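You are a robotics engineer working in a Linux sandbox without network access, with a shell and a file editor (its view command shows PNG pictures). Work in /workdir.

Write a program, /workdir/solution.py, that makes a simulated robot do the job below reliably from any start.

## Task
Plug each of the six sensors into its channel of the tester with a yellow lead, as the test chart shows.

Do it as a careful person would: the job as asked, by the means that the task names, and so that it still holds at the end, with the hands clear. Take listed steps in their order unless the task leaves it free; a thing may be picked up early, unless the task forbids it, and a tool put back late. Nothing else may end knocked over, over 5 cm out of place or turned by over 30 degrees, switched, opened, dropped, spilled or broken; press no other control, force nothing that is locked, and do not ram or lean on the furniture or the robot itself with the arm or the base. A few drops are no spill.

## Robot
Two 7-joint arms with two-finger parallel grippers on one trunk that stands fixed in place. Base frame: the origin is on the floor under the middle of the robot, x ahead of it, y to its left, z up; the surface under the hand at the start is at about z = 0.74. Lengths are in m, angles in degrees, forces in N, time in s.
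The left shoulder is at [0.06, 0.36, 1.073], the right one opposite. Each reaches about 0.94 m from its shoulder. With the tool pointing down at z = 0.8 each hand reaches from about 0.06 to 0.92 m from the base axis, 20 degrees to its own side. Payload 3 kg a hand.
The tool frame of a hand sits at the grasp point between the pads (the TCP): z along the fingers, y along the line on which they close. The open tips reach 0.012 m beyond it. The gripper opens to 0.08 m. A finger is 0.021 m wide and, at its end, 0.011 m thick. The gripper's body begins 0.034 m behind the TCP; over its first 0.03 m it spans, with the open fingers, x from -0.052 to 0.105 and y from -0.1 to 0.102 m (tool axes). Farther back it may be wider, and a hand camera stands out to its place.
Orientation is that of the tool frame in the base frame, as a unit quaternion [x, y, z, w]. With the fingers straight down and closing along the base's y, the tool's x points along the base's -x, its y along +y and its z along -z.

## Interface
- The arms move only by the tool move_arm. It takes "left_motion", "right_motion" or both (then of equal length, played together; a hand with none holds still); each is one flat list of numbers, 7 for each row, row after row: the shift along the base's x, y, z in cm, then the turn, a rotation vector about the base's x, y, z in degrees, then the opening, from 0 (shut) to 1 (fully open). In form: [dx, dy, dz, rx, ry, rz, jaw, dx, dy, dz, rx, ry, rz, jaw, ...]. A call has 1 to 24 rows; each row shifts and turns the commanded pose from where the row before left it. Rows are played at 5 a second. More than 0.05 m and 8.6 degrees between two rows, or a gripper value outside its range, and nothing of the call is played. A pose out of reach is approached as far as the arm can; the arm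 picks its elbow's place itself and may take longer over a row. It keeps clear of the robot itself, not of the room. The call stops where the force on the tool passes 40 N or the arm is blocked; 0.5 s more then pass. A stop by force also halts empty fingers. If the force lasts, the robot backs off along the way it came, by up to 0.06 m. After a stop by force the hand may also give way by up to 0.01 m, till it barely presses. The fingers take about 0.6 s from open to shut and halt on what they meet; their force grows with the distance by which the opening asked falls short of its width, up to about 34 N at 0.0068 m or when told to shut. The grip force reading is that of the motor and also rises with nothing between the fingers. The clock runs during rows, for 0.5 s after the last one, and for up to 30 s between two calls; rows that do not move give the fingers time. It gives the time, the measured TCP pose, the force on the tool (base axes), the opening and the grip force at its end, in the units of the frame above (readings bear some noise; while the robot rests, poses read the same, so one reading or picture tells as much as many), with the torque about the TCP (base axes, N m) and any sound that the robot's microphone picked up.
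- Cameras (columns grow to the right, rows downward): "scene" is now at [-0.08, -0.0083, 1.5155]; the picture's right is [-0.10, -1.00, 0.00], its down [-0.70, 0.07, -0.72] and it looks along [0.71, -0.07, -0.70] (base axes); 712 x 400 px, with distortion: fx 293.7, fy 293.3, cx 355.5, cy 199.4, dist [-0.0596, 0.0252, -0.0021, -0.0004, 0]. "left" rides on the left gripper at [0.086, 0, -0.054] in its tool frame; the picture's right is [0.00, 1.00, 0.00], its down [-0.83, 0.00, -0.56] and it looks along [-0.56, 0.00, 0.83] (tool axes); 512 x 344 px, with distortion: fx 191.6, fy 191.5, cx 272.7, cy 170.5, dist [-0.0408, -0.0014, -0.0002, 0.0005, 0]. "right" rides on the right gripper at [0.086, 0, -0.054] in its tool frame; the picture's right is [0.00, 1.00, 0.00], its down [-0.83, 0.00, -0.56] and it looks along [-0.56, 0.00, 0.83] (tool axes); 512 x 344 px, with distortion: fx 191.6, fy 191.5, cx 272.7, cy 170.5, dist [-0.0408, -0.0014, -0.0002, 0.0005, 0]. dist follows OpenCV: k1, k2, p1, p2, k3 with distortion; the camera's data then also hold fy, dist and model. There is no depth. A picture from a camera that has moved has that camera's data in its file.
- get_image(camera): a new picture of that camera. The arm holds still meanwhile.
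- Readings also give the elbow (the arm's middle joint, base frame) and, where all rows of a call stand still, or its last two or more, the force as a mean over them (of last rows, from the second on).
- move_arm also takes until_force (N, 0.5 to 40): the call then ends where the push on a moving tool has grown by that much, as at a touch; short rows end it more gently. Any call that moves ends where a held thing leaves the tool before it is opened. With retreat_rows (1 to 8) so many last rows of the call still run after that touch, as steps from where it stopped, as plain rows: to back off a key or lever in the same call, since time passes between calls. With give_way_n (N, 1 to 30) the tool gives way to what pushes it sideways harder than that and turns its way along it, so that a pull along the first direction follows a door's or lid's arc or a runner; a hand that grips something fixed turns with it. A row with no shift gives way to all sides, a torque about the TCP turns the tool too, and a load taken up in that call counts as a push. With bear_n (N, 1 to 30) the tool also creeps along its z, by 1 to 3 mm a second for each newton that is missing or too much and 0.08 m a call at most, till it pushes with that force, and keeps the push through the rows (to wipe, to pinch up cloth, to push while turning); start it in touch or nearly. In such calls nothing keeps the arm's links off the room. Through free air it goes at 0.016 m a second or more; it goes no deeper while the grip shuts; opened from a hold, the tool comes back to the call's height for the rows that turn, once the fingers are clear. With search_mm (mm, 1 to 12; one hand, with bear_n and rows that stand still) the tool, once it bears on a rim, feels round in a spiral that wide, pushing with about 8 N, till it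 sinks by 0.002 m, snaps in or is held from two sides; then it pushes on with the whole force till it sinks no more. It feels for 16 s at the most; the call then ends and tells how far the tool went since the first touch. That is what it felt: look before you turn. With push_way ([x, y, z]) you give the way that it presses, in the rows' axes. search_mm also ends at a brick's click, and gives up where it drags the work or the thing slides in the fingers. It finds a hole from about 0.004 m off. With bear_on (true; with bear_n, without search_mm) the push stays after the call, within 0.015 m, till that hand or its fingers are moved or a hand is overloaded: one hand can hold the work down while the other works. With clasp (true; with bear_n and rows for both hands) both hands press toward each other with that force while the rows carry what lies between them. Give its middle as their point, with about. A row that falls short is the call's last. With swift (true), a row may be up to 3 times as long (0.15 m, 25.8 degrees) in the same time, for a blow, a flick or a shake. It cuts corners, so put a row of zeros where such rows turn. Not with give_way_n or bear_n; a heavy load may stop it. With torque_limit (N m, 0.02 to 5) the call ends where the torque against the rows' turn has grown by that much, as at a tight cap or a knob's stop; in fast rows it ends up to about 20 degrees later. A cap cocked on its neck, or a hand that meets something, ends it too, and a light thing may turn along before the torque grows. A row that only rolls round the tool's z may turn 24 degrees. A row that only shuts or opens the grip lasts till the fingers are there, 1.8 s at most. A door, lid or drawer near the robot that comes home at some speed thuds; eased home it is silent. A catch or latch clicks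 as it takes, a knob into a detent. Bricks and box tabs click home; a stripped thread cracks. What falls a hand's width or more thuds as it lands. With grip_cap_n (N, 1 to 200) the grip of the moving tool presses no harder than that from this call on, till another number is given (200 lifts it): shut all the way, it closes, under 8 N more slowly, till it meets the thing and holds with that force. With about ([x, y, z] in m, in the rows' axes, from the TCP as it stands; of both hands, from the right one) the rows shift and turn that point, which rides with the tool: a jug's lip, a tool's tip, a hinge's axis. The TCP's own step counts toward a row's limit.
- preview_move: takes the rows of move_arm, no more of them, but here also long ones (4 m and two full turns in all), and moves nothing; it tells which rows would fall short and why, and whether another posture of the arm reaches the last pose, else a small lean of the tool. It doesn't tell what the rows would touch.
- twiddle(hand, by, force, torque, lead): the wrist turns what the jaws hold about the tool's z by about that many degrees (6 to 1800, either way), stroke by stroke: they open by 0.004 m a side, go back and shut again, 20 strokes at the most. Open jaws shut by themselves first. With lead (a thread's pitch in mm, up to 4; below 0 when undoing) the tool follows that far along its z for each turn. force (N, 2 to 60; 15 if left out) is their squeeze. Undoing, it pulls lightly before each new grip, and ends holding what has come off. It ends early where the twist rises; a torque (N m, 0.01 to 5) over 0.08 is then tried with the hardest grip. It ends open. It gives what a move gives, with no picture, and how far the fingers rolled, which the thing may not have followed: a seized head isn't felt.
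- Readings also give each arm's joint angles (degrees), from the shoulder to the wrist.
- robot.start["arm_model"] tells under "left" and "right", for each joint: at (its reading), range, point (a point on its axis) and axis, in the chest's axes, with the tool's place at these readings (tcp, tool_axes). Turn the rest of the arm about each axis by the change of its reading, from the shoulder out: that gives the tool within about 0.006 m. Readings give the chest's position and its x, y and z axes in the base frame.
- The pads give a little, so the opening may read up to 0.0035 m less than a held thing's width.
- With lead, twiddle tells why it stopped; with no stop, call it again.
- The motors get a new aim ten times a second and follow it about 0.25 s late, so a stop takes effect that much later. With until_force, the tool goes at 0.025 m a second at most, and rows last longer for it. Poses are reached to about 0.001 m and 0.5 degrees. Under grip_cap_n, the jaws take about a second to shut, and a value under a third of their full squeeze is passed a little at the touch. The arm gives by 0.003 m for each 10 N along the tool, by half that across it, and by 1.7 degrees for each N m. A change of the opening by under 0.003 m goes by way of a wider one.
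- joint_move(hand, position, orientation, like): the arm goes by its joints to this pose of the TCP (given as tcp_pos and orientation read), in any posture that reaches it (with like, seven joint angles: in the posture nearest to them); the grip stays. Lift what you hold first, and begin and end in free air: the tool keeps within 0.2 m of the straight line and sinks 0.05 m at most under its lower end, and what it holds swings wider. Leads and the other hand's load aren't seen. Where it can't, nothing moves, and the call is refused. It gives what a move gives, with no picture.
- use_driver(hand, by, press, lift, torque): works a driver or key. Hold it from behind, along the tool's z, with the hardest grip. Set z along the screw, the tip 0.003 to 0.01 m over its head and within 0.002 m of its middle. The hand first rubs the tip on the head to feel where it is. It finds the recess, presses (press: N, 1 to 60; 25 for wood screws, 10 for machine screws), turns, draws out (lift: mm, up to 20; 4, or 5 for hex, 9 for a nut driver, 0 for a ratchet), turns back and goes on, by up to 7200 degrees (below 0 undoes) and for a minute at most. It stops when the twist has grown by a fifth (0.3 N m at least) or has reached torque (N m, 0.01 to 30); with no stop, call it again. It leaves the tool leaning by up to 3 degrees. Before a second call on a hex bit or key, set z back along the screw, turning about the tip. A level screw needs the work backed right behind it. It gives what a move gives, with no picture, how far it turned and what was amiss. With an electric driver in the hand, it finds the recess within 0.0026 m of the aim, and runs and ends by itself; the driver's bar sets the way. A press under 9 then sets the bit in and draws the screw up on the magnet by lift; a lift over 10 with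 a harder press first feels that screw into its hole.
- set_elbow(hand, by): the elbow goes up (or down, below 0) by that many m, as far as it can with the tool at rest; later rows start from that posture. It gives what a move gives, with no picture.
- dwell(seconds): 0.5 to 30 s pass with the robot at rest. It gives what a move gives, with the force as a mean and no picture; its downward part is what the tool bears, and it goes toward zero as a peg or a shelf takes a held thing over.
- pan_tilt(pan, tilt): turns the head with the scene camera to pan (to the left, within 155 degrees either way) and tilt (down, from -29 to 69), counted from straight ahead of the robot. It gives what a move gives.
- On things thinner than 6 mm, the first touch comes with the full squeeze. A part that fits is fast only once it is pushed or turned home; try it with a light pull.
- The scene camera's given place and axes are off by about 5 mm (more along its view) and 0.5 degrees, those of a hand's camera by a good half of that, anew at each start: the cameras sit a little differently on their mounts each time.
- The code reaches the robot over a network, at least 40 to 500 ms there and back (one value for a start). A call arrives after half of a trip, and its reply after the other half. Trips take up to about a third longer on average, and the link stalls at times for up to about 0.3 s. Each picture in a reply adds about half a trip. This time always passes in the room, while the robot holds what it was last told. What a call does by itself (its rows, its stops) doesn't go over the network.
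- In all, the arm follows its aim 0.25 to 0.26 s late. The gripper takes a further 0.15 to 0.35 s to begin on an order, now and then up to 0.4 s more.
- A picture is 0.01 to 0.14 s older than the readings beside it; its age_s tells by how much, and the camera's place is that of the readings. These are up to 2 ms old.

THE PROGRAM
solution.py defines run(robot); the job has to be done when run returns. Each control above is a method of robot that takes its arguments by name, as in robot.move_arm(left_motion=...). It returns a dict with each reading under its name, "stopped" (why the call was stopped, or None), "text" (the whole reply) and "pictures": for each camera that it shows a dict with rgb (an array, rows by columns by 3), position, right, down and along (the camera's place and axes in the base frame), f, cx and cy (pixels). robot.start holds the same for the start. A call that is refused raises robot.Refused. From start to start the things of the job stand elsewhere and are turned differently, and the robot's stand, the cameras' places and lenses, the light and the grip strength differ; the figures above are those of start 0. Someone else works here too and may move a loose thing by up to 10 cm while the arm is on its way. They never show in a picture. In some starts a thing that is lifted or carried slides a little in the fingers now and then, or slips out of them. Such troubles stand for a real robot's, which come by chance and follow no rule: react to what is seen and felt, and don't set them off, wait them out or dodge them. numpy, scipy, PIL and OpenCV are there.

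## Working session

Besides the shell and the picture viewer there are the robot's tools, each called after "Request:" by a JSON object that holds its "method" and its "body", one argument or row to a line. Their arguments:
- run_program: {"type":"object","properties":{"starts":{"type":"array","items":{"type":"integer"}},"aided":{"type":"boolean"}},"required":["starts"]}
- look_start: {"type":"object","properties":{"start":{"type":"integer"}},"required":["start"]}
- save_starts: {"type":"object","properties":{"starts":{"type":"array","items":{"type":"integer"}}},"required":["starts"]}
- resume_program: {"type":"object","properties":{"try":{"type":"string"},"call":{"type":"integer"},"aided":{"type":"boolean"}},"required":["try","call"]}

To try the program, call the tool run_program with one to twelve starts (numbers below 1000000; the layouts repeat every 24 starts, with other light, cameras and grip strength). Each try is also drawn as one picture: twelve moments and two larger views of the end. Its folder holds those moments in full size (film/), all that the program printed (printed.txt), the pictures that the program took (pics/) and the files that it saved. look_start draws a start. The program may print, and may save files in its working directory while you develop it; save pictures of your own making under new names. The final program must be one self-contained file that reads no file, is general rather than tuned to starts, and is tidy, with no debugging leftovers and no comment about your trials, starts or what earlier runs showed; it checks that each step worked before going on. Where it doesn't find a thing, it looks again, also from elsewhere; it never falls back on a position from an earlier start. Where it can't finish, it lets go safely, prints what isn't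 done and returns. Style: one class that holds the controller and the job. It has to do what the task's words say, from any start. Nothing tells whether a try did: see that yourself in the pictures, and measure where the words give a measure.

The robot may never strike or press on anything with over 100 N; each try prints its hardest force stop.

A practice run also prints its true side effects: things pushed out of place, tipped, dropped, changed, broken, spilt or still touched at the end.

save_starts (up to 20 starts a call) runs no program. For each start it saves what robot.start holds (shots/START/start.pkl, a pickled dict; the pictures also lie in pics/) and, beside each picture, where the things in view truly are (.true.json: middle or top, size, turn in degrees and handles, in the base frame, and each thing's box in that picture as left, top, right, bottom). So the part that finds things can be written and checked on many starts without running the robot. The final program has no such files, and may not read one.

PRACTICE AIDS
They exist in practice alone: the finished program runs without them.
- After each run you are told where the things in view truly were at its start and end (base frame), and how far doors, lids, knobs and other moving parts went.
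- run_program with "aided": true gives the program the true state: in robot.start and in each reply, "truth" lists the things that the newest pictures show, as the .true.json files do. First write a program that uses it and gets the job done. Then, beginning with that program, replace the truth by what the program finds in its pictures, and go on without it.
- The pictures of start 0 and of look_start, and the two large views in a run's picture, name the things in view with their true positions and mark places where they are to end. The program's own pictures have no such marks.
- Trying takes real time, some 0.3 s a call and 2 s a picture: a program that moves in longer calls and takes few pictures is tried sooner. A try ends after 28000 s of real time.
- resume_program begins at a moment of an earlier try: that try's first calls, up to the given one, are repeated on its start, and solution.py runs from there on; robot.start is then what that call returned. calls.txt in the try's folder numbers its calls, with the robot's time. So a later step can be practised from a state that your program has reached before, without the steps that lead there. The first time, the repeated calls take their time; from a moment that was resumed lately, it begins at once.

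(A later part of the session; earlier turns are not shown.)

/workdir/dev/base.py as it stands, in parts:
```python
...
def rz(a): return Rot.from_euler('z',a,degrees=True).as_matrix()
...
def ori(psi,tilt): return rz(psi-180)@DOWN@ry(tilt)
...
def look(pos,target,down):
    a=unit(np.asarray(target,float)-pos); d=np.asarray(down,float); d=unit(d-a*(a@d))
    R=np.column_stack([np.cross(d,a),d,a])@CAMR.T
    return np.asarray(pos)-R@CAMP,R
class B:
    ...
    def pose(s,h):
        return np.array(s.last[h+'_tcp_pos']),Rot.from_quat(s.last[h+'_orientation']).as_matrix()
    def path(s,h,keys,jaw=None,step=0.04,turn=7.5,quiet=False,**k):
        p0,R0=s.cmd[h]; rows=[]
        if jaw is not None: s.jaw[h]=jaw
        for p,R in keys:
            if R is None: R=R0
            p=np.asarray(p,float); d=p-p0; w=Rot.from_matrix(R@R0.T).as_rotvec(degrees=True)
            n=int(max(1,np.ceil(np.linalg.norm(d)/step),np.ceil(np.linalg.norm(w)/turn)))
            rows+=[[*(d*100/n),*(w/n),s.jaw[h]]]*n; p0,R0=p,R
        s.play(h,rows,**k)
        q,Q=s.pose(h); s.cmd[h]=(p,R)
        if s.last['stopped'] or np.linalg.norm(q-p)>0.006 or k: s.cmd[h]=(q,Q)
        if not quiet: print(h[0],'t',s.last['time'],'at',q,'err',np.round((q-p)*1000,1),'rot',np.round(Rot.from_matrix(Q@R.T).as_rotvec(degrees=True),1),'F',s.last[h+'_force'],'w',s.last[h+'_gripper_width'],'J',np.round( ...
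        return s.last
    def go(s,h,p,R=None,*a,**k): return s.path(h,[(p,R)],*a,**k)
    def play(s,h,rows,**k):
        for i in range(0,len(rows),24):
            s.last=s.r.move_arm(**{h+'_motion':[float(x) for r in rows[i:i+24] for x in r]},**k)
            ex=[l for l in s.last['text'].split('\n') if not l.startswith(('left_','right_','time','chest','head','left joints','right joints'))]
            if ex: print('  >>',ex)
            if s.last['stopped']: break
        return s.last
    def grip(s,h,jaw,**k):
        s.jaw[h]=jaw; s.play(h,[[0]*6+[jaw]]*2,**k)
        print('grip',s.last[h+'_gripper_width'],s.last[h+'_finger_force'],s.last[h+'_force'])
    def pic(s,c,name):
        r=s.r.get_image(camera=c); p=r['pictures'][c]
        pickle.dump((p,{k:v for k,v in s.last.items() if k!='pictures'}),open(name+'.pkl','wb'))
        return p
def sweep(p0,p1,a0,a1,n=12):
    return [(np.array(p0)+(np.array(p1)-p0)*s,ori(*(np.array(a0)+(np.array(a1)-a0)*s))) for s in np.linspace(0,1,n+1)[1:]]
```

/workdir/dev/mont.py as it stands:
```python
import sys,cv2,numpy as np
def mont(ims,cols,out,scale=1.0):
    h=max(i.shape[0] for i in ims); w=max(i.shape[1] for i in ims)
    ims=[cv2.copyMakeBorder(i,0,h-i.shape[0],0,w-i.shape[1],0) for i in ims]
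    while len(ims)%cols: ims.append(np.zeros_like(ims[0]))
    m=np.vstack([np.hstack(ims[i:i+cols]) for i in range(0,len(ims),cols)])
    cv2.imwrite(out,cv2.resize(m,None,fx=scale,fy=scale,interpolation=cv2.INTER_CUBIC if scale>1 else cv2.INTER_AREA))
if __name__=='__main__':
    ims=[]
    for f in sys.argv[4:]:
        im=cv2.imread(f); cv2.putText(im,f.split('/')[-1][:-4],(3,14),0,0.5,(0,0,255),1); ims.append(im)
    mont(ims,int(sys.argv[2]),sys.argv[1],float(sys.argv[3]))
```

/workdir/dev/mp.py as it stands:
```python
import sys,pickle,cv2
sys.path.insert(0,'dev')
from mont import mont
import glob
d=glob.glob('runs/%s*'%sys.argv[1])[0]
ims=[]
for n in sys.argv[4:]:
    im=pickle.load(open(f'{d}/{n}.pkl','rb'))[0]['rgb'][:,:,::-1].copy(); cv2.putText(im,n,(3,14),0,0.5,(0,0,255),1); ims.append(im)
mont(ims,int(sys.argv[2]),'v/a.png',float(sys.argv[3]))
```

View /workdir/v/a.png

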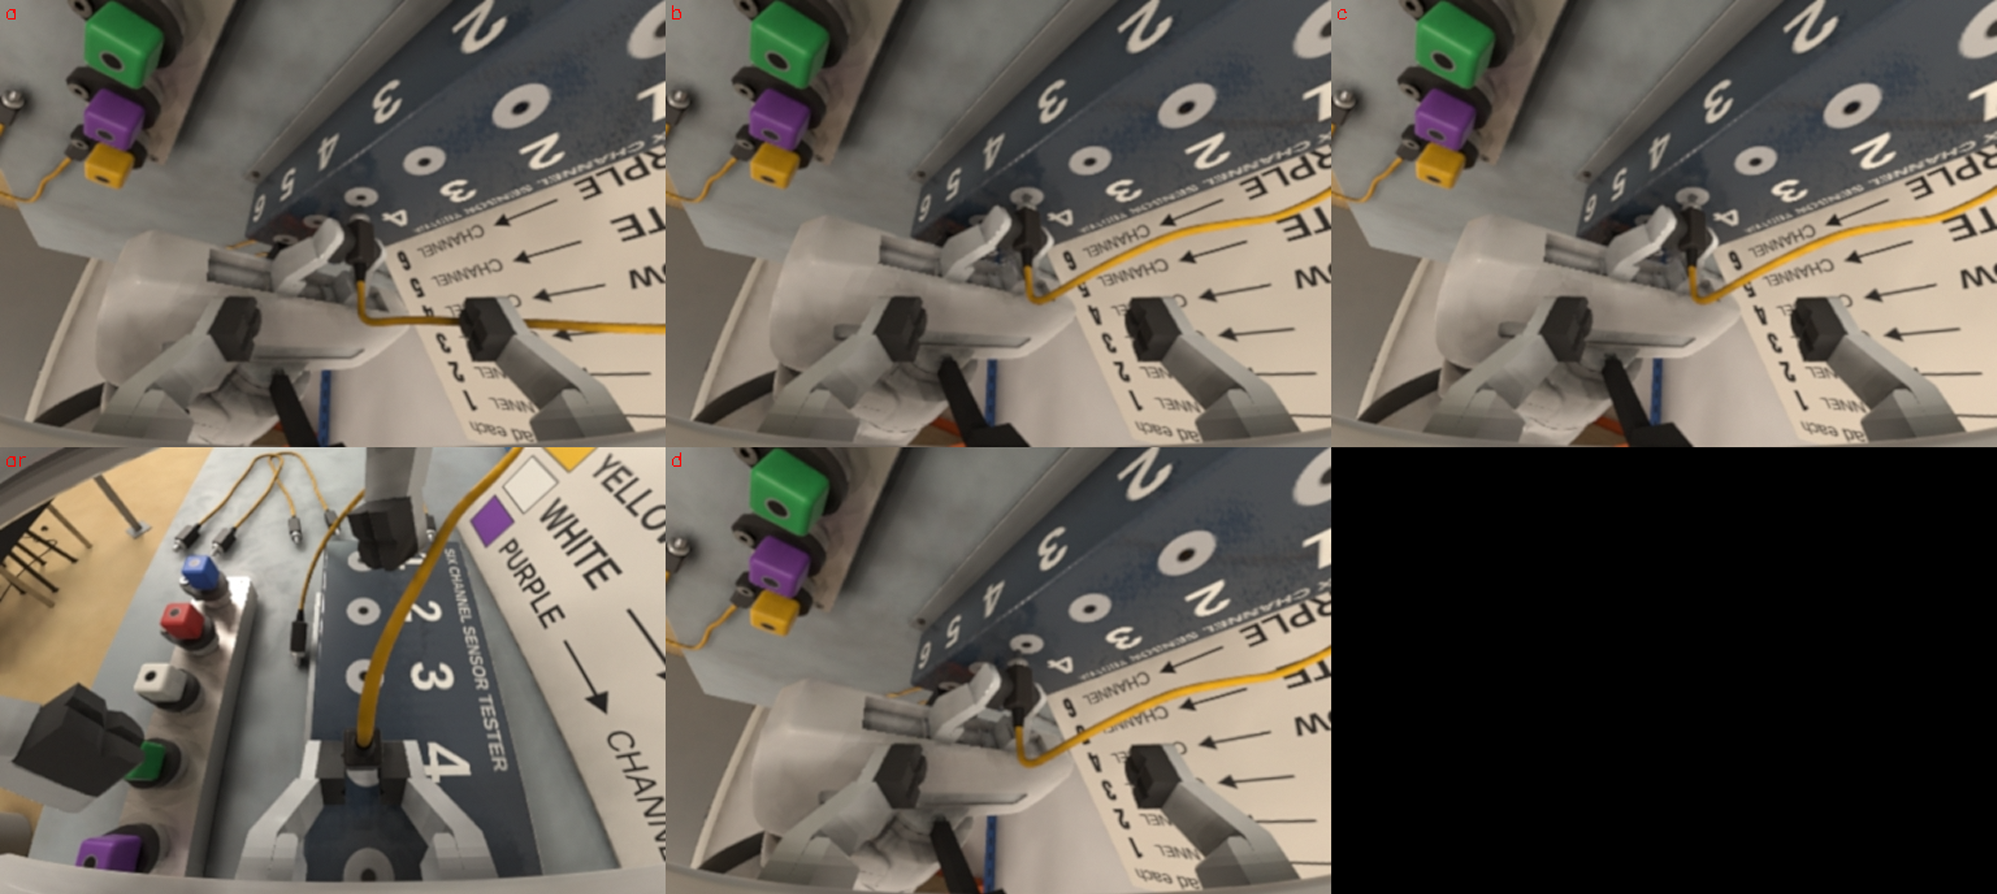

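```bash
cd /workdir; sed -i "s/'F',s.last\[h+'_force'\],'w',s.last\[h+'_gripper_width'\],'J',np.round(s.last\[h+'_joint angles'\]).astype(int))/'F',s.last[h+'_force'],'M',s.last[h+'_ft_torque'],'w',s.last[h+'_gripper_width'],*(('J',np.round(s.last[h+'_joint angles']).astype(int)) if len(rows)>8 else ()))/" dev/base.py
cat >> dev/base.py <<'EOF'
def still(b,h,n,**k):
    b.play(h,[[0]*6+[b.jaw[h]]]*n,**k); b.cmd[h]=b.pose(h); l=b.last
    print('still',k,'t',l['time'],b.cmd[h][0],l[h+'_force'],l[h+'_ft_torque'])
EOF
cat > dev/e6.py <<'EOF'
def run(robot):
    b=B(robot); h='right'
    R=ori(-270,60)
    S=np.array([0.6463,-0.1486,0.801]); Ti=S+[0,-0.010,0.0286]
    pl,Rl=look(np.array([0.56,-0.08,0.87]),S+Z*0.02,[0,0,1.])
    b.go(h,[0.7,-0.15,1.15],R)
    b.go(h,[0.7,-0.12,0.95],R)
    b.go(h,Ti+Z*0.03,R)
    b.go(h,Ti+Z*0.003,R)
    still(b,h,3,bear_n=12,search_mm=5,push_way=[0,0,-1])
    still(b,h,5,bear_n=20,push_way=[0,0,-1])
    still(b,h,5,bear_n=28,push_way=[0,0,-1])
    b.pic('scene','s')
    for k in range(12):
        b.go(h,b.cmd[h][0]+Z*0.002,b.cmd[h][1])
    P=b.cmd[h][0]
    b.go(h,[P[0],P[1],Ti[2]+0.003],R)
    for k in range(12):
        b.go(h,b.cmd[h][0]-Z*0.0015,R)
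    b.grip(h,0.3)
    b.go(h,b.cmd[h][0]+[0,-0.05,0.03],R); b.pic(h,'e')
    b.go(h,b.cmd[h][0]+[0,-0.03,0.03],R); b.pic(h,'f')
EOF
cat dev/base.py dev/e6.py > solution.py
```

```text
(no output)
```

Request:
{"method": "resume_program", "body": {
  "try": "runs/007_start0",
  "call": 18
}}

```text
start 0: the program ran to its end; ended at 79 s after 38 calls; force stops 0; side effects: none; picture: runs/009_start0/film.png
truly, at the start (base frame, m): test lead middle [0.631, 0.305, 0.745]; test plug middle [0.576, 0.197, 0.747], turned -12.0 degrees; test plug middle [0.623, 0.188, 0.747], turned 3.0 degrees; test lead middle [0.691, 0.323, 0.743]; test plug middle [0.705, 0.205, 0.747], turned 115.0 degrees; test plug middle [0.748, 0.218, 0.747], turned 81.0 degrees; test lead middle [0.838, 0.327, 0.743]; test plug middle [0.813, 0.21, 0.747], turned 96.0 degrees; test plug middle [0.861, 0.209, 0.747], turned 76.0 degrees; test lead middle [0.556, -0.323, 0.743]; test plug middle [0.569, -0.205, 0.747], turned -56.0 degrees; test plug middle [0.615, -0.22, 0.747], turned -95.0 degrees; test lead middle [0.739, -0.351, 0.743]; test plug middle [0.721, -0.233, 0.747], turned -87.0 degrees; test plug middle [0.769, -0.235, 0.747], turned -106.0 degrees; test lead middle [0.818, -0.364, 0.743]
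truly, at the end (base frame, m): test lead middle [0.631, 0.305, 0.745]; test plug middle [0.576, 0.197, 0.747], turned -12.0 degrees; test plug middle [0.623, 0.188, 0.747], turned 3.0 degrees; test lead middle [0.691, 0.323, 0.743]; test plug middle [0.705, 0.205, 0.747], turned 115.0 degrees; test plug middle [0.748, 0.218, 0.747], turned 81.0 degrees; test lead middle [0.838, 0.327, 0.743]; test plug middle [0.813, 0.21, 0.747], turned 96.0 degrees; test plug middle [0.861, 0.209, 0.747], turned 76.0 degrees; test lead middle [0.556, -0.323, 0.743]; test plug middle [0.569, -0.205, 0.747], turned -56.0 degrees; test plug middle [0.615, -0.22, 0.747], turned -95.0 degrees; test lead middle [0.658, -0.035, 0.84]; test plug middle [0.65, -0.15, 0.817], turned 91.0 degrees; test plug middle [0.696, -0.073, 0.749], turned 23.0 degrees; test lead middle [0.818, -0.364, 0.743]
 [ 0.6502 -0.1598  0.8292] err [ 0.1  0.2 -1. ] rot [-0.2  0.  -0.1] F [-2.8, -2.2, 0.5] M [-0.09, 0.07, 0.02] w 0.0126
r t 59.4 at [ 0.6501 -0.1599  0.8291] err [ 0.   0.1 -3.1] rot [-0.1  0.  -0.2] F [0.2, -0.4, 1.1] M [-0.02, 0.04, 0.04] w 0.0126
r t 60.3 at [ 0.65   -0.1597  0.8298] err [-0.1  0.3 -4.4] rot [-0.3  0.1 -0.3] F [-0.7, -1.6, 0.0] M [-0.1, 0.03, -0.04] w 0.0126
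r t 61.3 at [ 0.6512 -0.1593  0.8326] err [ 1.1  0.7 -3.6] rot [-0.1  0.  -0.2] F [-0.2, 0.2, 0.1] M [0.04, -0.02, 0.01] w 0.0126
r t 62.2 at [ 0.6501 -0.1597  0.8288] err [ 0.   0.3 -3.8] rot [-0.1 -0.2 -0. ] F [-0.6, 1.7, 0.7] M [0.0, 0.0, 0.0] w 0.0126
r t 63.2 at [ 0.6502 -0.1599  0.8277] err [ 0.1  0.1 -3.4] rot [-0.2 -0.3  0. ] F [-0.9, -0.6, 3.3] M [0.06, 0.06, 0.01] w 0.0126
r t 64.1 at [ 0.6501 -0.1598  0.827 ] err [ 0.   0.2 -2.6] rot [-0.1 -0.2  0.1] F [-1.0, 0.6, 5.0] M [0.08, 0.06, 0.04] w 0.0126
r t 65.0 at [ 0.6502 -0.16    0.8259] err [ 0.1  0.  -2.2] rot [-0.1 -0.2  0.1] F [-1.8, 0.9, 7.9] M [0.07, 0.05, -0.01] w 0.0126
r t 66.0 at [ 0.6501 -0.1598  0.8252] err [ 0.   0.2 -1.4] rot [ 0.  -0.3  0. ] F [-2.6, -0.6, 9.2] M [0.07, 0.07, 0.04] w 0.0126
r t 66.9 at [ 0.6501 -0.1598  0.8248] err [ 0.   0.2 -0.3] rot [ 0.1 -0.3  0.1] F [-2.6, -0.3, 10.5] M [0.08, 0.08, 0.01] w 0.0126
r t 67.8 at [ 0.6501 -0.1598  0.8228] err [ 0.   0.2 -0.8] rot [-0.1 -0.2  0.1] F [-3.3, -1.7, 9.2] M [0.03, 0.11, 0.02] w 0.0126
  >> ['heard: snap']
r t 68.7 at [ 0.65   -0.1598  0.8208] err [-0.1  0.2 -1.3] rot [ 0.  -0.3  0. ] F [-3.5, 0.3, 8.4] M [0.08, 0.1, 0.01] w 0.0126
r t 69.7 at [ 0.6501 -0.1598  0.8205] err [ 0.   0.2 -0.1] rot [ 0.1 -0.2 -0. ] F [-4.8, -1.9, 11.4] M [0.05, 0.1, 0.06] w 0.0126
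r t 70.6 at [ 0.6501 -0.1598  0.8205] err [0.  0.2 1.4] rot [-0.  -0.2  0.2] F [-5.2, -2.7, 12.8] M [0.08, 0.11, 0.03] w 0.0126
r t 71.5 at [ 0.6501 -0.1598  0.8204] err [0.  0.2 2.8] rot [ 0.2 -0.2  0.2] F [-5.5, -1.1, 17.6] M [0.12, 0.17, 0.05] w 0.0126
r t 72.4 at [ 0.6501 -0.1599  0.8204] err [0.  0.1 4.3] rot [ 0.2 -0.2  0.2] F [-6.8, -2.0, 19.8] M [0.14, 0.14, 0.05] w 0.0126
r t 73.3 at [ 0.6501 -0.1599  0.8204] err [0.  0.1 5.8] rot [ 0.3 -0.3  0.3] F [-6.7, -1.5, 22.9] M [0.18, 0.18, 0.04] w 0.0126
grip 0.0235 0.0 [-0.9, -0.6, 0.1]
r t 76.9 at [ 0.6499 -0.2109  0.8404] err [-0.2 -0.9 -4.2] rot [-0.3 -0.2 -0.2] F [0.1, 0.9, 0.5] M [0.02, 0.01, -0.04] w 0.0235
r t 78.3 at [ 0.6517 -0.2388  0.8698] err [ 1.6  1.2 -4.8] rot [-0.3 -0.2 -0.3] F [-0.9, 0.4, 0.4] M [-0.01, 0.03, 0.0] w 0.0235
```

```bash
cd /workdir; head -14 runs/009_start0/printed.txt | cut -c1-300; python3 dev/mp.py 009 2 1.3 e f
```

```text
r t 32.3 at [ 0.7011 -0.1528  1.1506] err [ 1.1 -2.8  0.6] rot [-0.1  0.  -0.1] F [-0.7, 0.1, 0.0] M [-0.05, 0.01, 0.0] w 0.0126
r t 34.9 at [ 0.6996 -0.1202  0.9506] err [-0.4 -0.2  0.6] rot [-0.1  0.  -0.1] F [0.0, -0.7, -0.7] M [-0.01, -0.01, -0.01] w 0.0126
r t 36.2 at [ 0.6452 -0.1592  0.8608] err [-1.1 -0.6  1.2] rot [-0.1  0.  -0.1] F [0.2, 0.0, 1.3] M [-0.02, 0.02, 0.0] w 0.0126
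r t 37.3 at [ 0.6455 -0.1593  0.8334] err [-0.8 -0.7  0.8] rot [-0.1  0.1  0.1] F [-0.3, -0.2, -1.3] M [0.05, -0.02, 0.01] w 0.0126
  >> ['the right tool went since the first touch: [0.0042, -0.0005, -0.0053]', 'stopped in row 3 (right hand): it sank and bears again, or is held from two sides; the commanded pose is now the measured one']
still {'bear_n': 12, 'search_mm': 5, 'push_way': [0, 0, -1]} t 45.8 [ 0.6502 -0.1599  0.8244] [0.3, -0.1, 0.8] [0.01, 0.01, -0.01]
  >> ['heard: snap']
still {'bear_n': 20, 'push_way': [0, 0, -1]} t 47.5 [ 0.6501 -0.1601  0.8202] [-6.9, -1.9, 19.3] [0.07, 0.11, 0.07]
still {'bear_n': 28, 'push_way': [0, 0, -1]} t 49.2 [ 0.6502 -0.1601  0.8201] [-9.2, -1.9, 26.5] [0.16, 0.18, 0.09]
r t 50.5 at [ 0.6502 -0.1601  0.8202] err [ 0.   0.  -1.9] rot [-0.2  0.  -0.2] F [-7.9, -1.8, 21.0] M [0.13, 0.15, 0.06] w 0.0126
r t 51.4 at [ 0.6502 -0.16    0.8202] err [ 0.   0.1 -3.9] rot [-0.3  0.  -0.2] F [-5.3, -2.0, 16.4] M [0.09, 0.11, 0.05] w 0.0126
r t 52.3 at [ 0.6502 -0.16    0.8202] err [ 0.   0.1 -5.9] rot [-0.3  0.1 -0.3] F [-4.4, -1.2, 12.2] M [0.05, 0.08, 0.07] w 0.0126
r t 53.2 at [ 0.6501 -0.16    0.8202] err [-0.1  0.1 -7.9] rot [-0.4  0.1 -0.2] F [-3.0, -1.3, 7.8] M [-0.01, 0.03, 0.02] w 0.0126
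r t 54.1 at [ 0.6501 -0.1599  0.8202] err [ 0.   0.1 -2. ] rot [-0.2 -0.1 -0.2] F [-0.8, 0.4, 2.9] M [0.01, -0.04, 0.0] w 0.0126
```

View /workdir/v/a.png

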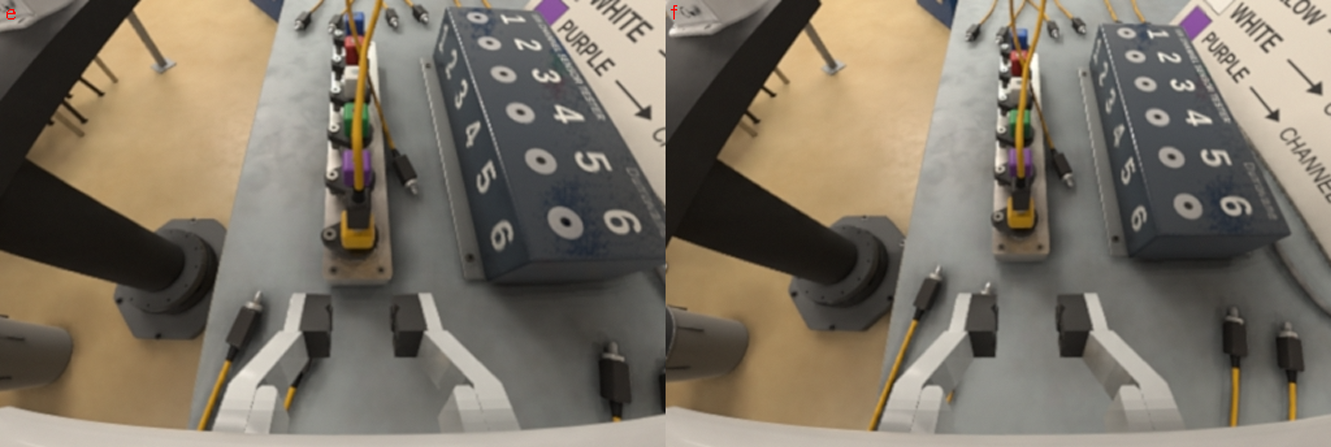

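```bash
cd /workdir; sed -n 15,20p runs/009_start0/printed.txt | cut -c1-200
cat > dev/e7.py <<'EOF'
def run(robot):
    b=B(robot); h='right'
    P=np.array([0.70,-0.5,0.85])
    b.go('right',[0.62,-0.35,1.0],ori(-180,0),jaw=0.16)
    P=np.array([0.66,-0.33,0.80])
    b.path(h,sweep([0.62,-0.35,1.0],P,(-180,0),(-270,0)))
    for t in (0,45,55,60,65,72):
        R=ori(-270,t); b.go(h,P,R,quiet=True)
        r=b.go(h,P-Z*0.06,R,step=0.004,until_force=3,quiet=True)
        p,Q=b.pose(h); print(t,np.degrees(np.arccos(-Q[2,2])),p,r[h+'_force'],r[h+'_ft_torque'])
        still(b,h,5,bear_n=6,push_way=[0,0,-1])
        b.go(h,P,R,quiet=True)
    b.path(h,sweep(P,P+Z*0.03,(-270,72),(-270,0)))
    b.path(h,sweep(P+Z*0.03,P,(-270,0),(-90,-30)))
    for t in (-30,-35,-40,-45):
        R=ori(-90,t); b.go(h,P,R,quiet=True)
        r=b.go(h,P-Z*0.06,R,step=0.004,until_force=3,quiet=True)
        p,Q=b.pose(h); print(t,np.degrees(np.arccos(-Q[2,2])),p,r[h+'_force'],r[h+'_ft_torque'])
        still(b,h,5,bear_n=6,push_way=[0,0,-1])
        b.go(h,P,R,quiet=True)
EOF
cat dev/base.py dev/e7.py > solution.py
```

```text
r t 55.0 at [ 0.6501 -0.1599  0.8203] err [ 0.   0.1 -3.9] rot [-0.3  0.  -0.2] F [0.8, 0.1, -2.7] M [-0.05, -0.03, -0.01] w 0.0126
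r t 55.9 at [ 0.6501 -0.1598  0.8206] err [ 0.   0.2 -5.6] rot [-0.4  0.  -0.4] F [0.7, -0.2, -9.9] M [-0.16, -0.04, -0.02] w 0.0126
r t 56.8 at [ 0.65   -0.1599  0.8233] err [-0.1  0.1 -4.9] rot [-0.4  0.1 -0.1] F [0.3, -1.8, -8.9] M [-0.13, 0.01, 0.01] w 0.0126
  >> ['heard: pop']
r t 57.7 at [ 0.6502 -0.1598  0.8292] err [ 0.1  0.2 -1. ] rot [-0.2  0.  -0.1] F [-2.8, -2.2, 0.5] M [-0.09, 0.07, 0.02] w 0.0126
r t 59.4 at [ 0.6501 -0.1599  0.8291] err [ 0.   0.1 -3.1] rot [-0.1  0.  -0.2] F [0.2, -0.4, 1.1] M [-0.02, 0.04, 0.04] w 0.0126
```

Request:
{"method": "run_program", "body": {
  "starts": [0]
}}

```text
start 0: the program ran to its end; ended at 86 s after 45 calls; force stops 1, the hardest at 40 N; side effects: none; picture: runs/010_start0/film.png
truly, at the start (base frame, m): test lead middle [0.631, 0.305, 0.745]; test plug middle [0.576, 0.197, 0.747], turned -12.0 degrees; test plug middle [0.623, 0.188, 0.747], turned 3.0 degrees; test lead middle [0.691, 0.323, 0.743]; test plug middle [0.705, 0.205, 0.747], turned 115.0 degrees; test plug middle [0.748, 0.218, 0.747], turned 81.0 degrees; test lead middle [0.838, 0.327, 0.743]; test plug middle [0.813, 0.21, 0.747], turned 96.0 degrees; test plug middle [0.861, 0.209, 0.747], turned 76.0 degrees; test lead middle [0.556, -0.323, 0.743]; test plug middle [0.569, -0.205, 0.747], turned -56.0 degrees; test plug middle [0.615, -0.22, 0.747], turned -95.0 degrees; test lead middle [0.739, -0.351, 0.743]; test plug middle [0.721, -0.233, 0.747], turned -87.0 degrees; test plug middle [0.769, -0.235, 0.747], turned -106.0 degrees; test lead middle [0.818, -0.364, 0.743]
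truly, at the end (base frame, m): test lead middle [0.631, 0.305, 0.745]; test plug middle [0.576, 0.197, 0.747], turned -12.0 degrees; test plug middle [0.623, 0.188, 0.747], turned 3.0 degrees; test lead middle [0.691, 0.323, 0.743]; test plug middle [0.705, 0.205, 0.747], turned 115.0 degrees; test plug middle [0.748, 0.218, 0.747], turned 81.0 degrees; test lead middle [0.838, 0.327, 0.743]; test plug middle [0.813, 0.21, 0.747], turned 96.0 degrees; test plug middle [0.861, 0.209, 0.747], turned 76.0 degrees; test lead middle [0.556, -0.323, 0.743]; test plug middle [0.569, -0.205, 0.747], turned -56.0 degrees; test plug middle [0.615, -0.22, 0.747], turned -95.0 degrees; test lead middle [0.739, -0.351, 0.743]; test plug middle [0.721, -0.233, 0.747], turned -87.0 degrees; test plug middle [0.769, -0.235, 0.747], turned -106.0 degrees; test lead middle [0.818, -0.364, 0.743]
, 5.8] [-0.24, -0.02, -0.05]
r t 50.5 at [ 0.6612 -0.3307  0.828 ] err [ 1.2 -0.7 -2. ] rot [ 0.6 -0.4 -0.2] F [-0.5, 0.0, -0.7] M [-0.01, 0.01, -0.02] w 0.013 J [ 14  30 -11 116  11  34  86]
r t 59.1 at [ 0.6597 -0.3305  0.7989] err [-0.3 -0.5 -1.1] rot [-0.4 -0.1  0.1] F [-0.3, -0.9, -0.2] M [0.02, 0.04, 0.03] w 0.013 J [-57  58  55 113 -27  38 -83]
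  >> ['stops so far: 1, the hardest at 40 N', 'stopped in row 13 (right hand): the force on the tool passed its limit at 40 N (the readings are from after the stop); the commanded pose is now the measured one']
-30 29.50774815081811 [ 0.6602 -0.3308  0.7557] [0.3, 0.7, -0.2] [0.0, -0.01, 0.02]
  >> ['stops so far: 1, the hardest at 40 N']
still {'bear_n': 6, 'push_way': [0, 0, -1]} t 64.9 [ 0.6604 -0.3309  0.7556] [-1.5, -0.9, 4.8] [-0.01, 0.05, 0.01]
  >> ['stops so far: 1, the hardest at 40 N']
  >> ['stops so far: 1, the hardest at 40 N']
  >> ['stops so far: 1, the hardest at 40 N', "stopped in row 13 (right hand): the force on the tool changed by as much as was asked; the commanded pose now lies on the row's line, as far along as the tool got"]
-35 34.97395951504893 [ 0.6595 -0.3291  0.756 ] [0.5, 0.1, -0.3] [-0.03, 0.02, 0.01]
  >> ['stops so far: 1, the hardest at 40 N']
still {'bear_n': 6, 'push_way': [0, 0, -1]} t 72.0 [ 0.6596 -0.3292  0.7559] [-1.2, 0.9, 4.7] [0.0, 0.0, -0.02]
  >> ['stops so far: 1, the hardest at 40 N']
  >> ['stops so far: 1, the hardest at 40 N']
  >> ['stops so far: 1, the hardest at 40 N', "stopped in row 11 (right hand): the force on the tool changed by as much as was asked; the commanded pose now lies on the row's line, as far along as the tool got"]
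-40 39.585626836406796 [ 0.6601 -0.331   0.763 ] [-0.2, 0.5, 0.2] [0.01, 0.05, -0.01]
  >> ['stops so far: 1, the hardest at 40 N']
still {'bear_n': 6, 'push_way': [0, 0, -1]} t 78.7 [ 0.6604 -0.3302  0.7615] [-1.1, -0.2, 5.4] [-0.52, 0.07, -0.06]
  >> ['stops so far: 1, the hardest at 40 N']
  >> ['stops so far: 1, the hardest at 40 N']
  >> ['stops so far: 1, the hardest at 40 N', "stopped in row 8 (right hand): the force on the tool changed by as much as was asked; the commanded pose now lies on the row's line, as far along as the tool got"]
-45 45.87575274372134 [ 0.6605 -0.33    0.7745] [0.6, -0.2, 1.0] [0.0, 0.04, 0.01]
  >> ['stops so far: 1, the hardest at 40 N']
still {'bear_n': 6, 'push_way': [0, 0, -1]} t 84.7 [ 0.6601 -0.3298  0.7732] [0.3, 1.3, 5.9] [-0.56, 0.0, -0.01]
  >> ['stops so far: 1, the hardest at 40 N']
```

```bash
cd /workdir; grep -v '>>' runs/010_start0/printed.txt | cut -c1-170 | head -15; sed -i "s/'left joints','right joints'/'left joints','right joints','stops so far'/" dev/base.py
```

```text
r t 1.7 at [ 0.6217 -0.3496  1.0005] err [1.7 0.4 0.5] rot [ 0.2  0.1 -0.2] F [-0.4, 0.9, 0.0] M [-0.04, -0.01, 0.01] w 0.0129
r t 5.3 at [ 0.6605 -0.3307  0.7998] err [ 0.5 -0.7 -0.2] rot [ 0.1 -0.1 -0.2] F [0.1, 0.1, 0.4] M [0.03, 0.02, -0.02] w 0.0129 J [ 15  34 -12 115  13  32  84]
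0 0.16196671956966052 [ 0.6597 -0.3299  0.7521] [0.2, 0.0, 1.1] [0.01, 0.01, 0.0]
still {'bear_n': 6, 'push_way': [0, 0, -1]} t 11.5 [ 0.66   -0.3299  0.7521] [-1.8, -0.3, 5.9] [-0.03, 0.07, -0.02]
45 44.641271073488994 [ 0.66   -0.3291  0.7558] [0.2, 1.5, 0.3] [-0.02, -0.01, -0.01]
still {'bear_n': 6, 'push_way': [0, 0, -1]} t 19.7 [ 0.66   -0.3289  0.7558] [0.8, 0.1, 4.2] [0.01, 0.03, -0.01]
55 55.01483590159204 [ 0.6595 -0.3303  0.7568] [0.8, -0.5, -0.5] [0.02, -0.04, 0.0]
still {'bear_n': 6, 'push_way': [0, 0, -1]} t 26.9 [ 0.6596 -0.3301  0.7563] [-2.6, 0.9, 5.0] [-0.38, 0.0, -0.08]
60 60.565401028646754 [ 0.66   -0.3307  0.7634] [0.7, 0.5, 1.0] [-0.01, -0.01, -0.01]
still {'bear_n': 6, 'push_way': [0, 0, -1]} t 33.9 [ 0.6598 -0.3304  0.7625] [-1.3, 0.2, 6.8] [-0.39, 0.08, -0.03]
65 65.2903725246328 [ 0.6597 -0.33    0.7683] [-0.3, 0.5, 0.9] [-0.02, -0.01, -0.02]
still {'bear_n': 6, 'push_way': [0, 0, -1]} t 40.2 [ 0.6599 -0.3299  0.768 ] [-2.9, 0.7, 6.5] [-0.39, 0.07, -0.06]
72 72.34682366699525 [ 0.6603 -0.3294  0.776 ] [0.7, -0.1, 0.9] [-0.01, -0.01, -0.01]
still {'bear_n': 6, 'push_way': [0, 0, -1]} t 46.4 [ 0.6602 -0.3292  0.7757] [-1.0, 2.0, 5.8] [-0.24, -0.02, -0.05]
r t 50.5 at [ 0.6612 -0.3307  0.828 ] err [ 1.2 -0.7 -2. ] rot [ 0.6 -0.4 -0.2] F [-0.5, 0.0, -0.7] M [-0.01, 0.01, -0.02] w 0.013 J [ 14  30 -11 116  11  34  86]
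```

```bash
cd /workdir; cat >> dev/base.py <<'EOF'
def path2(b,keys,step=0.04,turn=7.5):
    hs=list(keys); cur={h:b.cmd[h] for h in hs}; rows={h:[] for h in hs}
    for ks in zip(*keys.values()):
        D={h:(np.asarray(k[0])-cur[h][0],Rot.from_matrix(k[1]@cur[h][1].T).as_rotvec(degrees=True)) for h,k in zip(hs,ks)}
        n=int(max(1,*[np.ceil(np.linalg.norm(d)/step) for d,w in D.values()],*[np.ceil(np.linalg.norm(w)/turn) for d,w in D.values()]))
        for h,k in zip(hs,ks):
            rows[h]+=[[*(D[h][0]*100/n),*(D[h][1]/n),b.jaw[h]]]*n; cur[h]=(np.asarray(k[0]),k[1])
    for i in range(0,len(rows[hs[0]]),24):
        b.last=b.r.move_arm(**{h+'_motion':[float(x) for r in rows[h][i:i+24] for x in r] for h in hs})
        ex=[l for l in b.last['text'].split('\n') if not l.startswith(('left_','right_','time','chest','head','left joints','right joints','stops so'))]
        if ex: print('  >>',ex)
        if b.last['stopped']: break
    for h in hs:
        q,Q=b.pose(h); b.cmd[h]=cur[h] if np.linalg.norm(q-cur[h][0])<0.006 and not b.last['stopped'] else (q,Q)
        print(h[0],'t',b.last['time'],q,'err',np.round((q-cur[h][0])*1000,1),'rot',np.round(Rot.from_matrix(Q@cur[h][1].T).magnitude()*57.3,1),'J',np.round(b.last[h+'_joint angles']).astype(int),b.last[h+'_gripper_width'])
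EOF
cat > dev/e8.py <<'EOF'
SG={'right':1,'left':-1}
class P(B):
    def __init__(s,r):
        super().__init__(r); s.ang={h:(-180,0) for h in SG}
    def keys(s,h,p,ang,n=12):
        a0=s.ang[h]; s.ang[h]=ang; g=SG[h]
        if np.allclose(a0,ang): return sweep(s.cmd[h][0],p,(g*a0[0],a0[1]),(g*ang[0],ang[1]),n)
        return sweep(s.cmd[h][0],p,(g*a0[0],a0[1]),(g*ang[0],ang[1]),n)
    def mv(s,**kw):
        n=max(int(np.ceil(max(np.linalg.norm(np.subtract(a,s.ang[h]))/7.5,np.linalg.norm(p-s.cmd[h][0])/0.04,1))) for h,(p,a) in kw.items())
        path2(s,{h:s.keys(h,np.array(p),a,n) for h,(p,a) in kw.items()},step=0.045,turn=8.4)
    def truth(s,c,name):
        r=s.r.get_image(camera=c); pickle.dump((r['pictures'][c],{k:v for k,v in s.last.items() if k!='pictures'},r.get('truth')),open(name+'.pkl','wb'))
        return r['truth']
    def insert(s,h,S,off):
        R=s.cmd[h][1]; T=S+Z*0.025-R@off
        s.go(h,T+Z*0.02,R,quiet=True); s.go(h,T+Z*0.003,R,step=0.005)
        still(s,h,3,bear_n=16,search_mm=5,push_way=[0,0,-1])
        still(s,h,5,bear_n=18,push_way=[0,0,-1])
        s.grip(h,0.28); s.cmd[h]=(s.pose(h)[0],R)
def near(t,p):
    t=[x for x in t if x['name']=='test plug']
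    return min(t,key=lambda x:np.linalg.norm(np.array(x['centre'])-p))
def run(robot):
    b=P(robot)
    PICK={'left':[((0.623,0.188),69),((0.748,0.218),None),((0.813,0.21),90)],'right':[((0.615,-0.22),-108),((0.721,-0.233),-91.5),((0.822,-0.245),-106)]}
    home={h:np.array([0.55,-g*0.35,1.1]) for h,g in SG.items()}
    jobs=[('right',5,3,0),('left',0,2,0),('right',2,4,1),('left',3,1,2)]
    for k,(T,si,ci,pi) in enumerate(jobs):
        S='left' if T=='right' else 'right'; g=SG[T]
        c,psi=PICK[T][pi]; c=np.r_[c,0.7465]
        b.mv(**{T:(c+Z*0.22,(g*psi,0)),S:(home[S],(-90,20))})
        c=np.array(near(b.truth(T,f'{k}a'),c)['centre']); c[2]=0.7465
        p=-rz(psi)@[1,0,0]; G=c+Z*0.0105-p*0.008; b.jaw[T]=0.4
        b.mv(**{T:(G+Z*0.03,(g*psi,-31))}); R=b.cmd[T][1]
        b.go(T,G,R,step=0.008); b.grip(T,0)
        offT=R.T@(c-b.pose(T)[0]); offT[1]=0
        H=np.array([0.66,-g*0.29,1.28])
        b.mv(**{T:(G+Z*0.2+[0,-g*0.05,0],(g*psi,-20))})
        b.mv(**{T:(H,(-180,0))})
        b.jaw[S]=0.6
        b.mv(**{T:(H,(-270,59)),S:(np.array([0.55,-g*0.2,0.98]),(0,66))})
        robot.dwell(seconds=2)
        t=near(b.truth(S,f'{k}b'),H-Z*0.33); print(t); c=np.array(t['centre'])
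        R=b.cmd[S][1]; G=c+Z*0.003-np.array([0.005,0,0])
        b.go(S,G-[0.05,0,0],R); t=near(b.truth(S,f'{k}c'),c); print(t); c=np.array(t['centre']); G=c+Z*0.003-np.array([0.005,0,0])
        b.go(S,G,R,step=0.01); b.truth(S,f'{k}d'); b.grip(S,0)
        t=near(b.truth(S,f'{k}e'),c); print(t); offS=R.T@(np.array(t['centre'])-b.pose(S)[0]); offS[1]=0
        SS=np.array([0.650,0.090-0.048*si,0.801]); CC=np.array([0.780,0.090-0.048*ci,0.801])
        b.mv(**{T:(np.array([0.74,-g*0.27,1.2]),(-270,59)),S:(np.array([0.60,-g*0.22,1.02]),(0,66))})
        b.mv(**{T:(CC+[0,-g*0.04,0.27],(-270,59)),S:(SS+[-0.04,0,0.2],(0,66))}); b.truth('scene',f'{k}f')
        b.mv(**{T:(CC+[0,-g*0.04,0.15],(-270,59)),S:(SS+[-0.02,0,0.06],(0,66))}); b.truth(S,f'{k}g')
        b.insert(S,SS,offS)
        b.mv(**{S:(b.cmd[S][0]+[-0.06,0,0.01],(0,66))})
        b.mv(**{T:(CC+[0,-g*0.02,0.06],(-270,59))}); b.truth(T,f'{k}h')
        b.insert(T,CC,offT); b.truth(S,f'{k}i')
        b.mv(**{T:(b.cmd[T][0]+[0,-g*0.06,0.02],(-270,59)),S:(b.cmd[S][0]+[-0.04,0,0.05],(0,66))})
        b.mv(**{T:(np.array([0.74,-g*0.3,0.95]),(-270,59)),S:(np.array([0.52,g*0.1,1.05]),(-20,60))})
        b.mv(**{T:(home[T],(-180,0)),S:(home[S],(-90,20))}); b.truth('scene',f'{k}j')
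EOF
cat dev/base.py dev/e8.py > solution.py
```

```text
(no output)
```

Request:
{"method": "run_program", "body": {
  "starts": [0],
  "aided": true
}}

```text
start 0: the program ran to its end; ended at 274 s after 156 calls; force stops 0; side effects: none; picture: runs/011_start0/film.png
truly, at the start (base frame, m): test lead middle [0.631, 0.305, 0.745]; test plug middle [0.576, 0.197, 0.747], turned -12.0 degrees; test plug middle [0.623, 0.188, 0.747], turned 3.0 degrees; test lead middle [0.691, 0.323, 0.743]; test plug middle [0.705, 0.205, 0.747], turned 115.0 degrees; test plug middle [0.748, 0.218, 0.747], turned 81.0 degrees; test lead middle [0.838, 0.327, 0.743]; test plug middle [0.813, 0.21, 0.747], turned 96.0 degrees; test plug middle [0.861, 0.209, 0.747], turned 76.0 degrees; test lead middle [0.556, -0.323, 0.743]; test plug middle [0.569, -0.205, 0.747], turned -56.0 degrees; test plug middle [0.615, -0.22, 0.747], turned -95.0 degrees; test lead middle [0.739, -0.351, 0.743]; test plug middle [0.721, -0.233, 0.747], turned -87.0 degrees; test plug middle [0.769, -0.235, 0.747], turned -106.0 degrees; test lead middle [0.818, -0.364, 0.743]
truly, at the end (base frame, m): test lead middle [0.689, -0.011, 0.83]; test plug middle [0.65, 0.09, 0.817], turned 89.0 degrees; test plug middle [0.78, -0.006, 0.817], turned -90.0 degrees; test lead middle [0.69, 0.323, 0.743]; test plug middle [0.705, 0.205, 0.747], turned 108.0 degrees; test plug middle [0.748, 0.218, 0.747], turned 30.0 degrees; test lead middle [0.75, -0.055, 0.842]; test plug middle [0.78, 0.042, 0.823], turned -90.0 degrees; test plug middle [0.65, -0.054, 0.821], turned 63.0 degrees; test lead middle [0.682, -0.045, 0.827]; test plug middle [0.649, -0.149, 0.818],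 turned -89.0 degrees; test plug middle [0.78, -0.054, 0.817], turned 91.0 degrees; test lead middle [0.751, -0.009, 0.839]; test plug middle [0.78, -0.102, 0.817], turned 90.0 degrees; test plug middle [0.65, -0.006, 0.821], turned -90.0 degrees; test lead middle [0.818, -0.364, 0.743]
ot 0.4 J [  33   40   29   87 -100   59  -67] 0.017
l t 232.4 [0.7775 0.0826 1.0689] err [-2.5  0.6 -2.1] rot 0.3 J [12 37 -2 76 66 71 73] 0.0124
r t 232.4 [ 0.6076 -0.0509  1.0015] err [-2.4  3.1  0.5] rot 0.4 J [  14   11   20  127 -119   37  -43] 0.017
l t 235.1 [0.7789 0.0808 0.9513] err [-1.1 -1.2  0.3] rot 0.3 J [12 46 -2 77 70 66 64] 0.0124
r t 235.1 [ 0.628  -0.0527  0.8609] err [-2.   1.3 -0.1] rot 0.4 J [  14   31   20  121 -134   48  -31] 0.017
r t 238.5 at [ 0.6454 -0.0528  0.8297] err [-0.5  1.2 -0.1] rot [-0.1  0.3 -0.1] F [0.7, -0.1, 0.8] M [0.0, 0.03, 0.0] w 0.0168
  >> ['the right tool went since the first touch: [-0.0012, -0.0009, -0.0024]', 'stopped in row 3 (right hand): it sank and bears again, or is held from two sides; the commanded pose is now the measured one']
still {'bear_n': 16, 'search_mm': 5, 'push_way': [0, 0, -1]} t 245.8 [ 0.6451 -0.0547  0.8223] [-0.7, -0.3, 2.0] [-0.04, 0.02, 0.02]
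still {'bear_n': 18, 'push_way': [0, 0, -1]} t 247.5 [ 0.645  -0.0546  0.8221] [-4.0, -3.2, 16.9] [-0.09, 0.05, -0.03]
grip 0.0227 0.0 [-1.2, 0.2, 0.5]
r t 251.2 [ 0.5863 -0.0544  0.8247] err [ 1.4  0.1 -7.6] rot 1.4 J [  17   32   20  127 -136   56  -24] 0.0229
l t 252.7 [0.7782 0.0608 0.8603] err [-1.8 -1.2 -0.7] rot 0.4 J [13 56  0 73 72 62 59] 0.0124
l t 255.5 at [0.779  0.0501 0.8382] err [-1.  -1.1  0.7] rot [-0.1 -0.3  0.2] F [0.3, 0.5, -0.4] M [0.02, 0.02, 0.0] w 0.0124
  >> ['the left tool went since the first touch: [-0.0004, 0.0002, -0.0039]', 'stopped in row 3 (left hand): it sank and bears again, or is held from two sides; the commanded pose is now the measured one']
still {'bear_n': 16, 'search_mm': 5, 'push_way': [0, 0, -1]} t 261.6 [0.7791 0.0503 0.8278] [1.2, 0.1, 1.1] [0.02, -0.01, 0.01]
still {'bear_n': 18, 'push_way': [0, 0, -1]} t 263.3 [0.7795 0.0502 0.828 ] [-7.1, 2.3, 18.9] [0.0, 0.19, -0.07]
grip 0.0225 0.0 [0.3, 0.4, 0.0]
l t 267.0 [0.781  0.1125 0.839 ] err [  1.5   2.2 -11.6] rot 1.6 J [ 8 57  1 74 71 64 54] 0.0225
r t 267.0 [ 0.5461 -0.0547  0.8742] err [-0.2 -0.3 -0.5] rot 0.2 J [  17   21   22  135 -130   53  -27] 0.0229
l t 269.7 [0.7388 0.297  0.9476] err [-1.2 -3.  -2.4] rot 0.4 J [-3 38 -7 89 64 80 52] 0.0225
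r t 269.7 [ 0.5205 -0.0992  1.0505] err [0.5 0.8 0.5] rot 0.1 J [ 16  -8  23 140 -83  46 -57] 0.0229
l t 273.6 [0.5484 0.3464 1.1001] err [-1.6 -3.6  0.1] rot 0.4 J [ 12 -12 -10 127  -2  64   3] 0.0225
r t 273.6 [ 0.5507 -0.3502  1.0992] err [ 0.7 -0.2 -0.8] rot 0.5 J [  5  -9   3 126 -21  68 -74] 0.0229
```

```bash
cd /workdir; grep -E '>>|still|grip|name' runs/011_start0/printed.txt | sed -e "s/'size.*'yaw/yaw/; s/'foot.*//; s/, 'stopped in row.*//; s/'push_way.*} //; s/'name': 'test plug', //" | cut -c1-150; python3 dev/mp.py 011 3 1.2 0b 0c 0e 0g 0i 1i 2i 3g 3i
```

```text
grip 0.0122 33.6 [-0.7, -0.5, 0.9]
{'centre': [0.657, -0.236, 0.945], yaw': -101.0, 'tilt': 2, 
{'centre': [0.661, -0.238, 0.945], yaw': -101.0, 'tilt': 2, 
grip 0.0127 33.5 [-0.1, 1.6, 0.3]
{'centre': [0.662, -0.238, 0.946], yaw': -89.0, 'tilt': 1, 
  >> ['the left tool went since the first touch: [-0.0001, 0.0002, -0.0068]', 'heard: snap'
still {'bear_n': 16, 'search_mm': 5, t 40.0 [ 0.6435 -0.1501  0.8196] [-0.3, 0.0, 1.1] [0.02, 0.03, 0.01]
still {'bear_n': 18, t 41.7 [ 0.6434 -0.1502  0.8195] [-4.7, 5.7, 16.6] [0.08, 0.06, 0.05]
grip 0.0227 0.0 [0.2, 0.1, 0.3]
  >> ['the right tool went since the first touch: [-0.0001, -0.0004, -0.007]', 'heard: snap'
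still {'bear_n': 16, 'search_mm': 5, t 52.3 [ 0.7802 -0.0643  0.8259] [-0.5, -0.7, 0.3] [0.01, 0.0, -0.02]
still {'bear_n': 18, t 54.0 [ 0.7802 -0.0645  0.8258] [-6.6, -1.1, 17.4] [0.1, 0.15, 0.05]
grip 0.0223 0.1 [-0.1, 0.2, 0.1]
grip 0.0126 33.9 [-0.4, -0.3, 0.3]
{'centre': [0.657, 0.241, 0.943], yaw': 94.0, 'tilt': 2, 
{'centre': [0.657, 0.241, 0.943], yaw': 94.0, 'tilt': 2, 
grip 0.0124 34.4 [-0.7, 0.3, 1.0]
{'centre': [0.657, 0.24, 0.943], yaw': 89.0, 'tilt': 1, 
  >> ['the right tool went since the first touch: [-0.0002, 0.0001, -0.0059]', 'heard: snap'
still {'bear_n': 16, 'search_mm': 5, t 107.0 [0.6446 0.0902 0.8216] [-1.2, 0.0, 2.2] [0.01, 0.03, -0.01]
still {'bear_n': 18, t 108.7 [0.6444 0.0902 0.8215] [-2.8, -3.9, 16.7] [-0.1, 0.07, -0.02]
grip 0.0227 0.1 [0.7, -0.4, -0.3]
  >> ['the left tool went since the first touch: [0.0008, 0.0002, -0.0067]', 'heard: snap'
still {'bear_n': 16, 'search_mm': 5, t 119.2 [0.7806 0.0028 0.8246] [-0.9, 0.3, 1.4] [-0.01, -0.03, 0.0]
still {'bear_n': 18, t 121.0 [0.7807 0.0028 0.8246] [-6.4, 3.1, 17.5] [-0.06, 0.09, -0.07]
grip 0.0225 0.0 [-0.3, 0.7, 2.1]
grip 0.0127 34.1 [-0.6, 1.0, 2.5]
{'centre': [0.655, -0.266, 0.944], yaw': -71.0, 'tilt': 7, 
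{'centre': [0.672, -0.252, 0.943], yaw': -74.0, 'tilt': 5, 
grip 0.0126 34.5 [0.0, 0.3, -0.8]
{'centre': [0.663, -0.254, 0.944], yaw': -90.0, 'tilt': 1, 
  >> ['the left tool went since the first touch: [-0.0007, 0.0012, -0.0045]'
still {'bear_n': 16, 'search_mm': 5, t 173.8 [ 0.6575 -0.0062  0.8236] [0.3, -0.3, -0.7] [0.02, -0.05, -0.01]
still {'bear_n': 18, t 175.5 [ 0.6574 -0.0062  0.8234] [-3.9, 4.4, 16.9] [0.1, 0.14, -0.06]
grip 0.0227 0.0 [-0.4, -0.3, 0.1]
  >> ['the right tool went since the first touch: [0.0001, -0.0004, -0.0065]', 'heard: snap'
still {'bear_n': 16, 'search_mm': 5, t 186.8 [ 0.7798 -0.1105  0.8254] [-0.9, -0.1, 1.3] [-0.02, 0.01, -0.04]
still {'bear_n': 18, t 188.6 [ 0.78   -0.1107  0.8253] [-5.7, -1.5, 17.8] [0.02, 0.16, 0.08]
grip 0.0224 0.1 [-0.1, 0.2, -0.5]
grip 0.0124 33.3 [-0.5, 0.0, 0.6]
{'centre': [0.641, 0.245, 0.942], yaw': 58.0, 'tilt': 3, 
{'centre': [0.641, 0.245, 0.942], yaw': 58.0, 'tilt': 3, 
grip 0.017 33.4 [0.8, -0.7, 0.5]
{'centre': [0.641, 0.245, 0.942], yaw': 60.0, 'tilt': 1, 
  >> ['the right tool went since the first touch: [-0.0012, -0.0009, -0.0024]'
still {'bear_n': 16, 'search_mm': 5, t 245.8 [ 0.6451 -0.0547  0.8223] [-0.7, -0.3, 2.0] [-0.04, 0.02, 0.02]
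still {'bear_n': 18, t 247.5 [ 0.645  -0.0546  0.8221] [-4.0, -3.2, 16.9] [-0.09, 0.05, -0.03]
grip 0.0227 0.0 [-1.2, 0.2, 0.5]
  >> ['the left tool went since the first touch: [-0.0004, 0.0002, -0.0039]'
still {'bear_n': 16, 'search_mm': 5, t 261.6 [0.7791 0.0503 0.8278] [1.2, 0.1, 1.1] [0.02, -0.01, 0.01]
still {'bear_n': 18, t 263.3 [0.7795 0.0502 0.828 ] [-7.1, 2.3, 18.9] [0.0, 0.19, -0.07]
grip 0.0225 0.0 [0.3, 0.4, 0.0]
```

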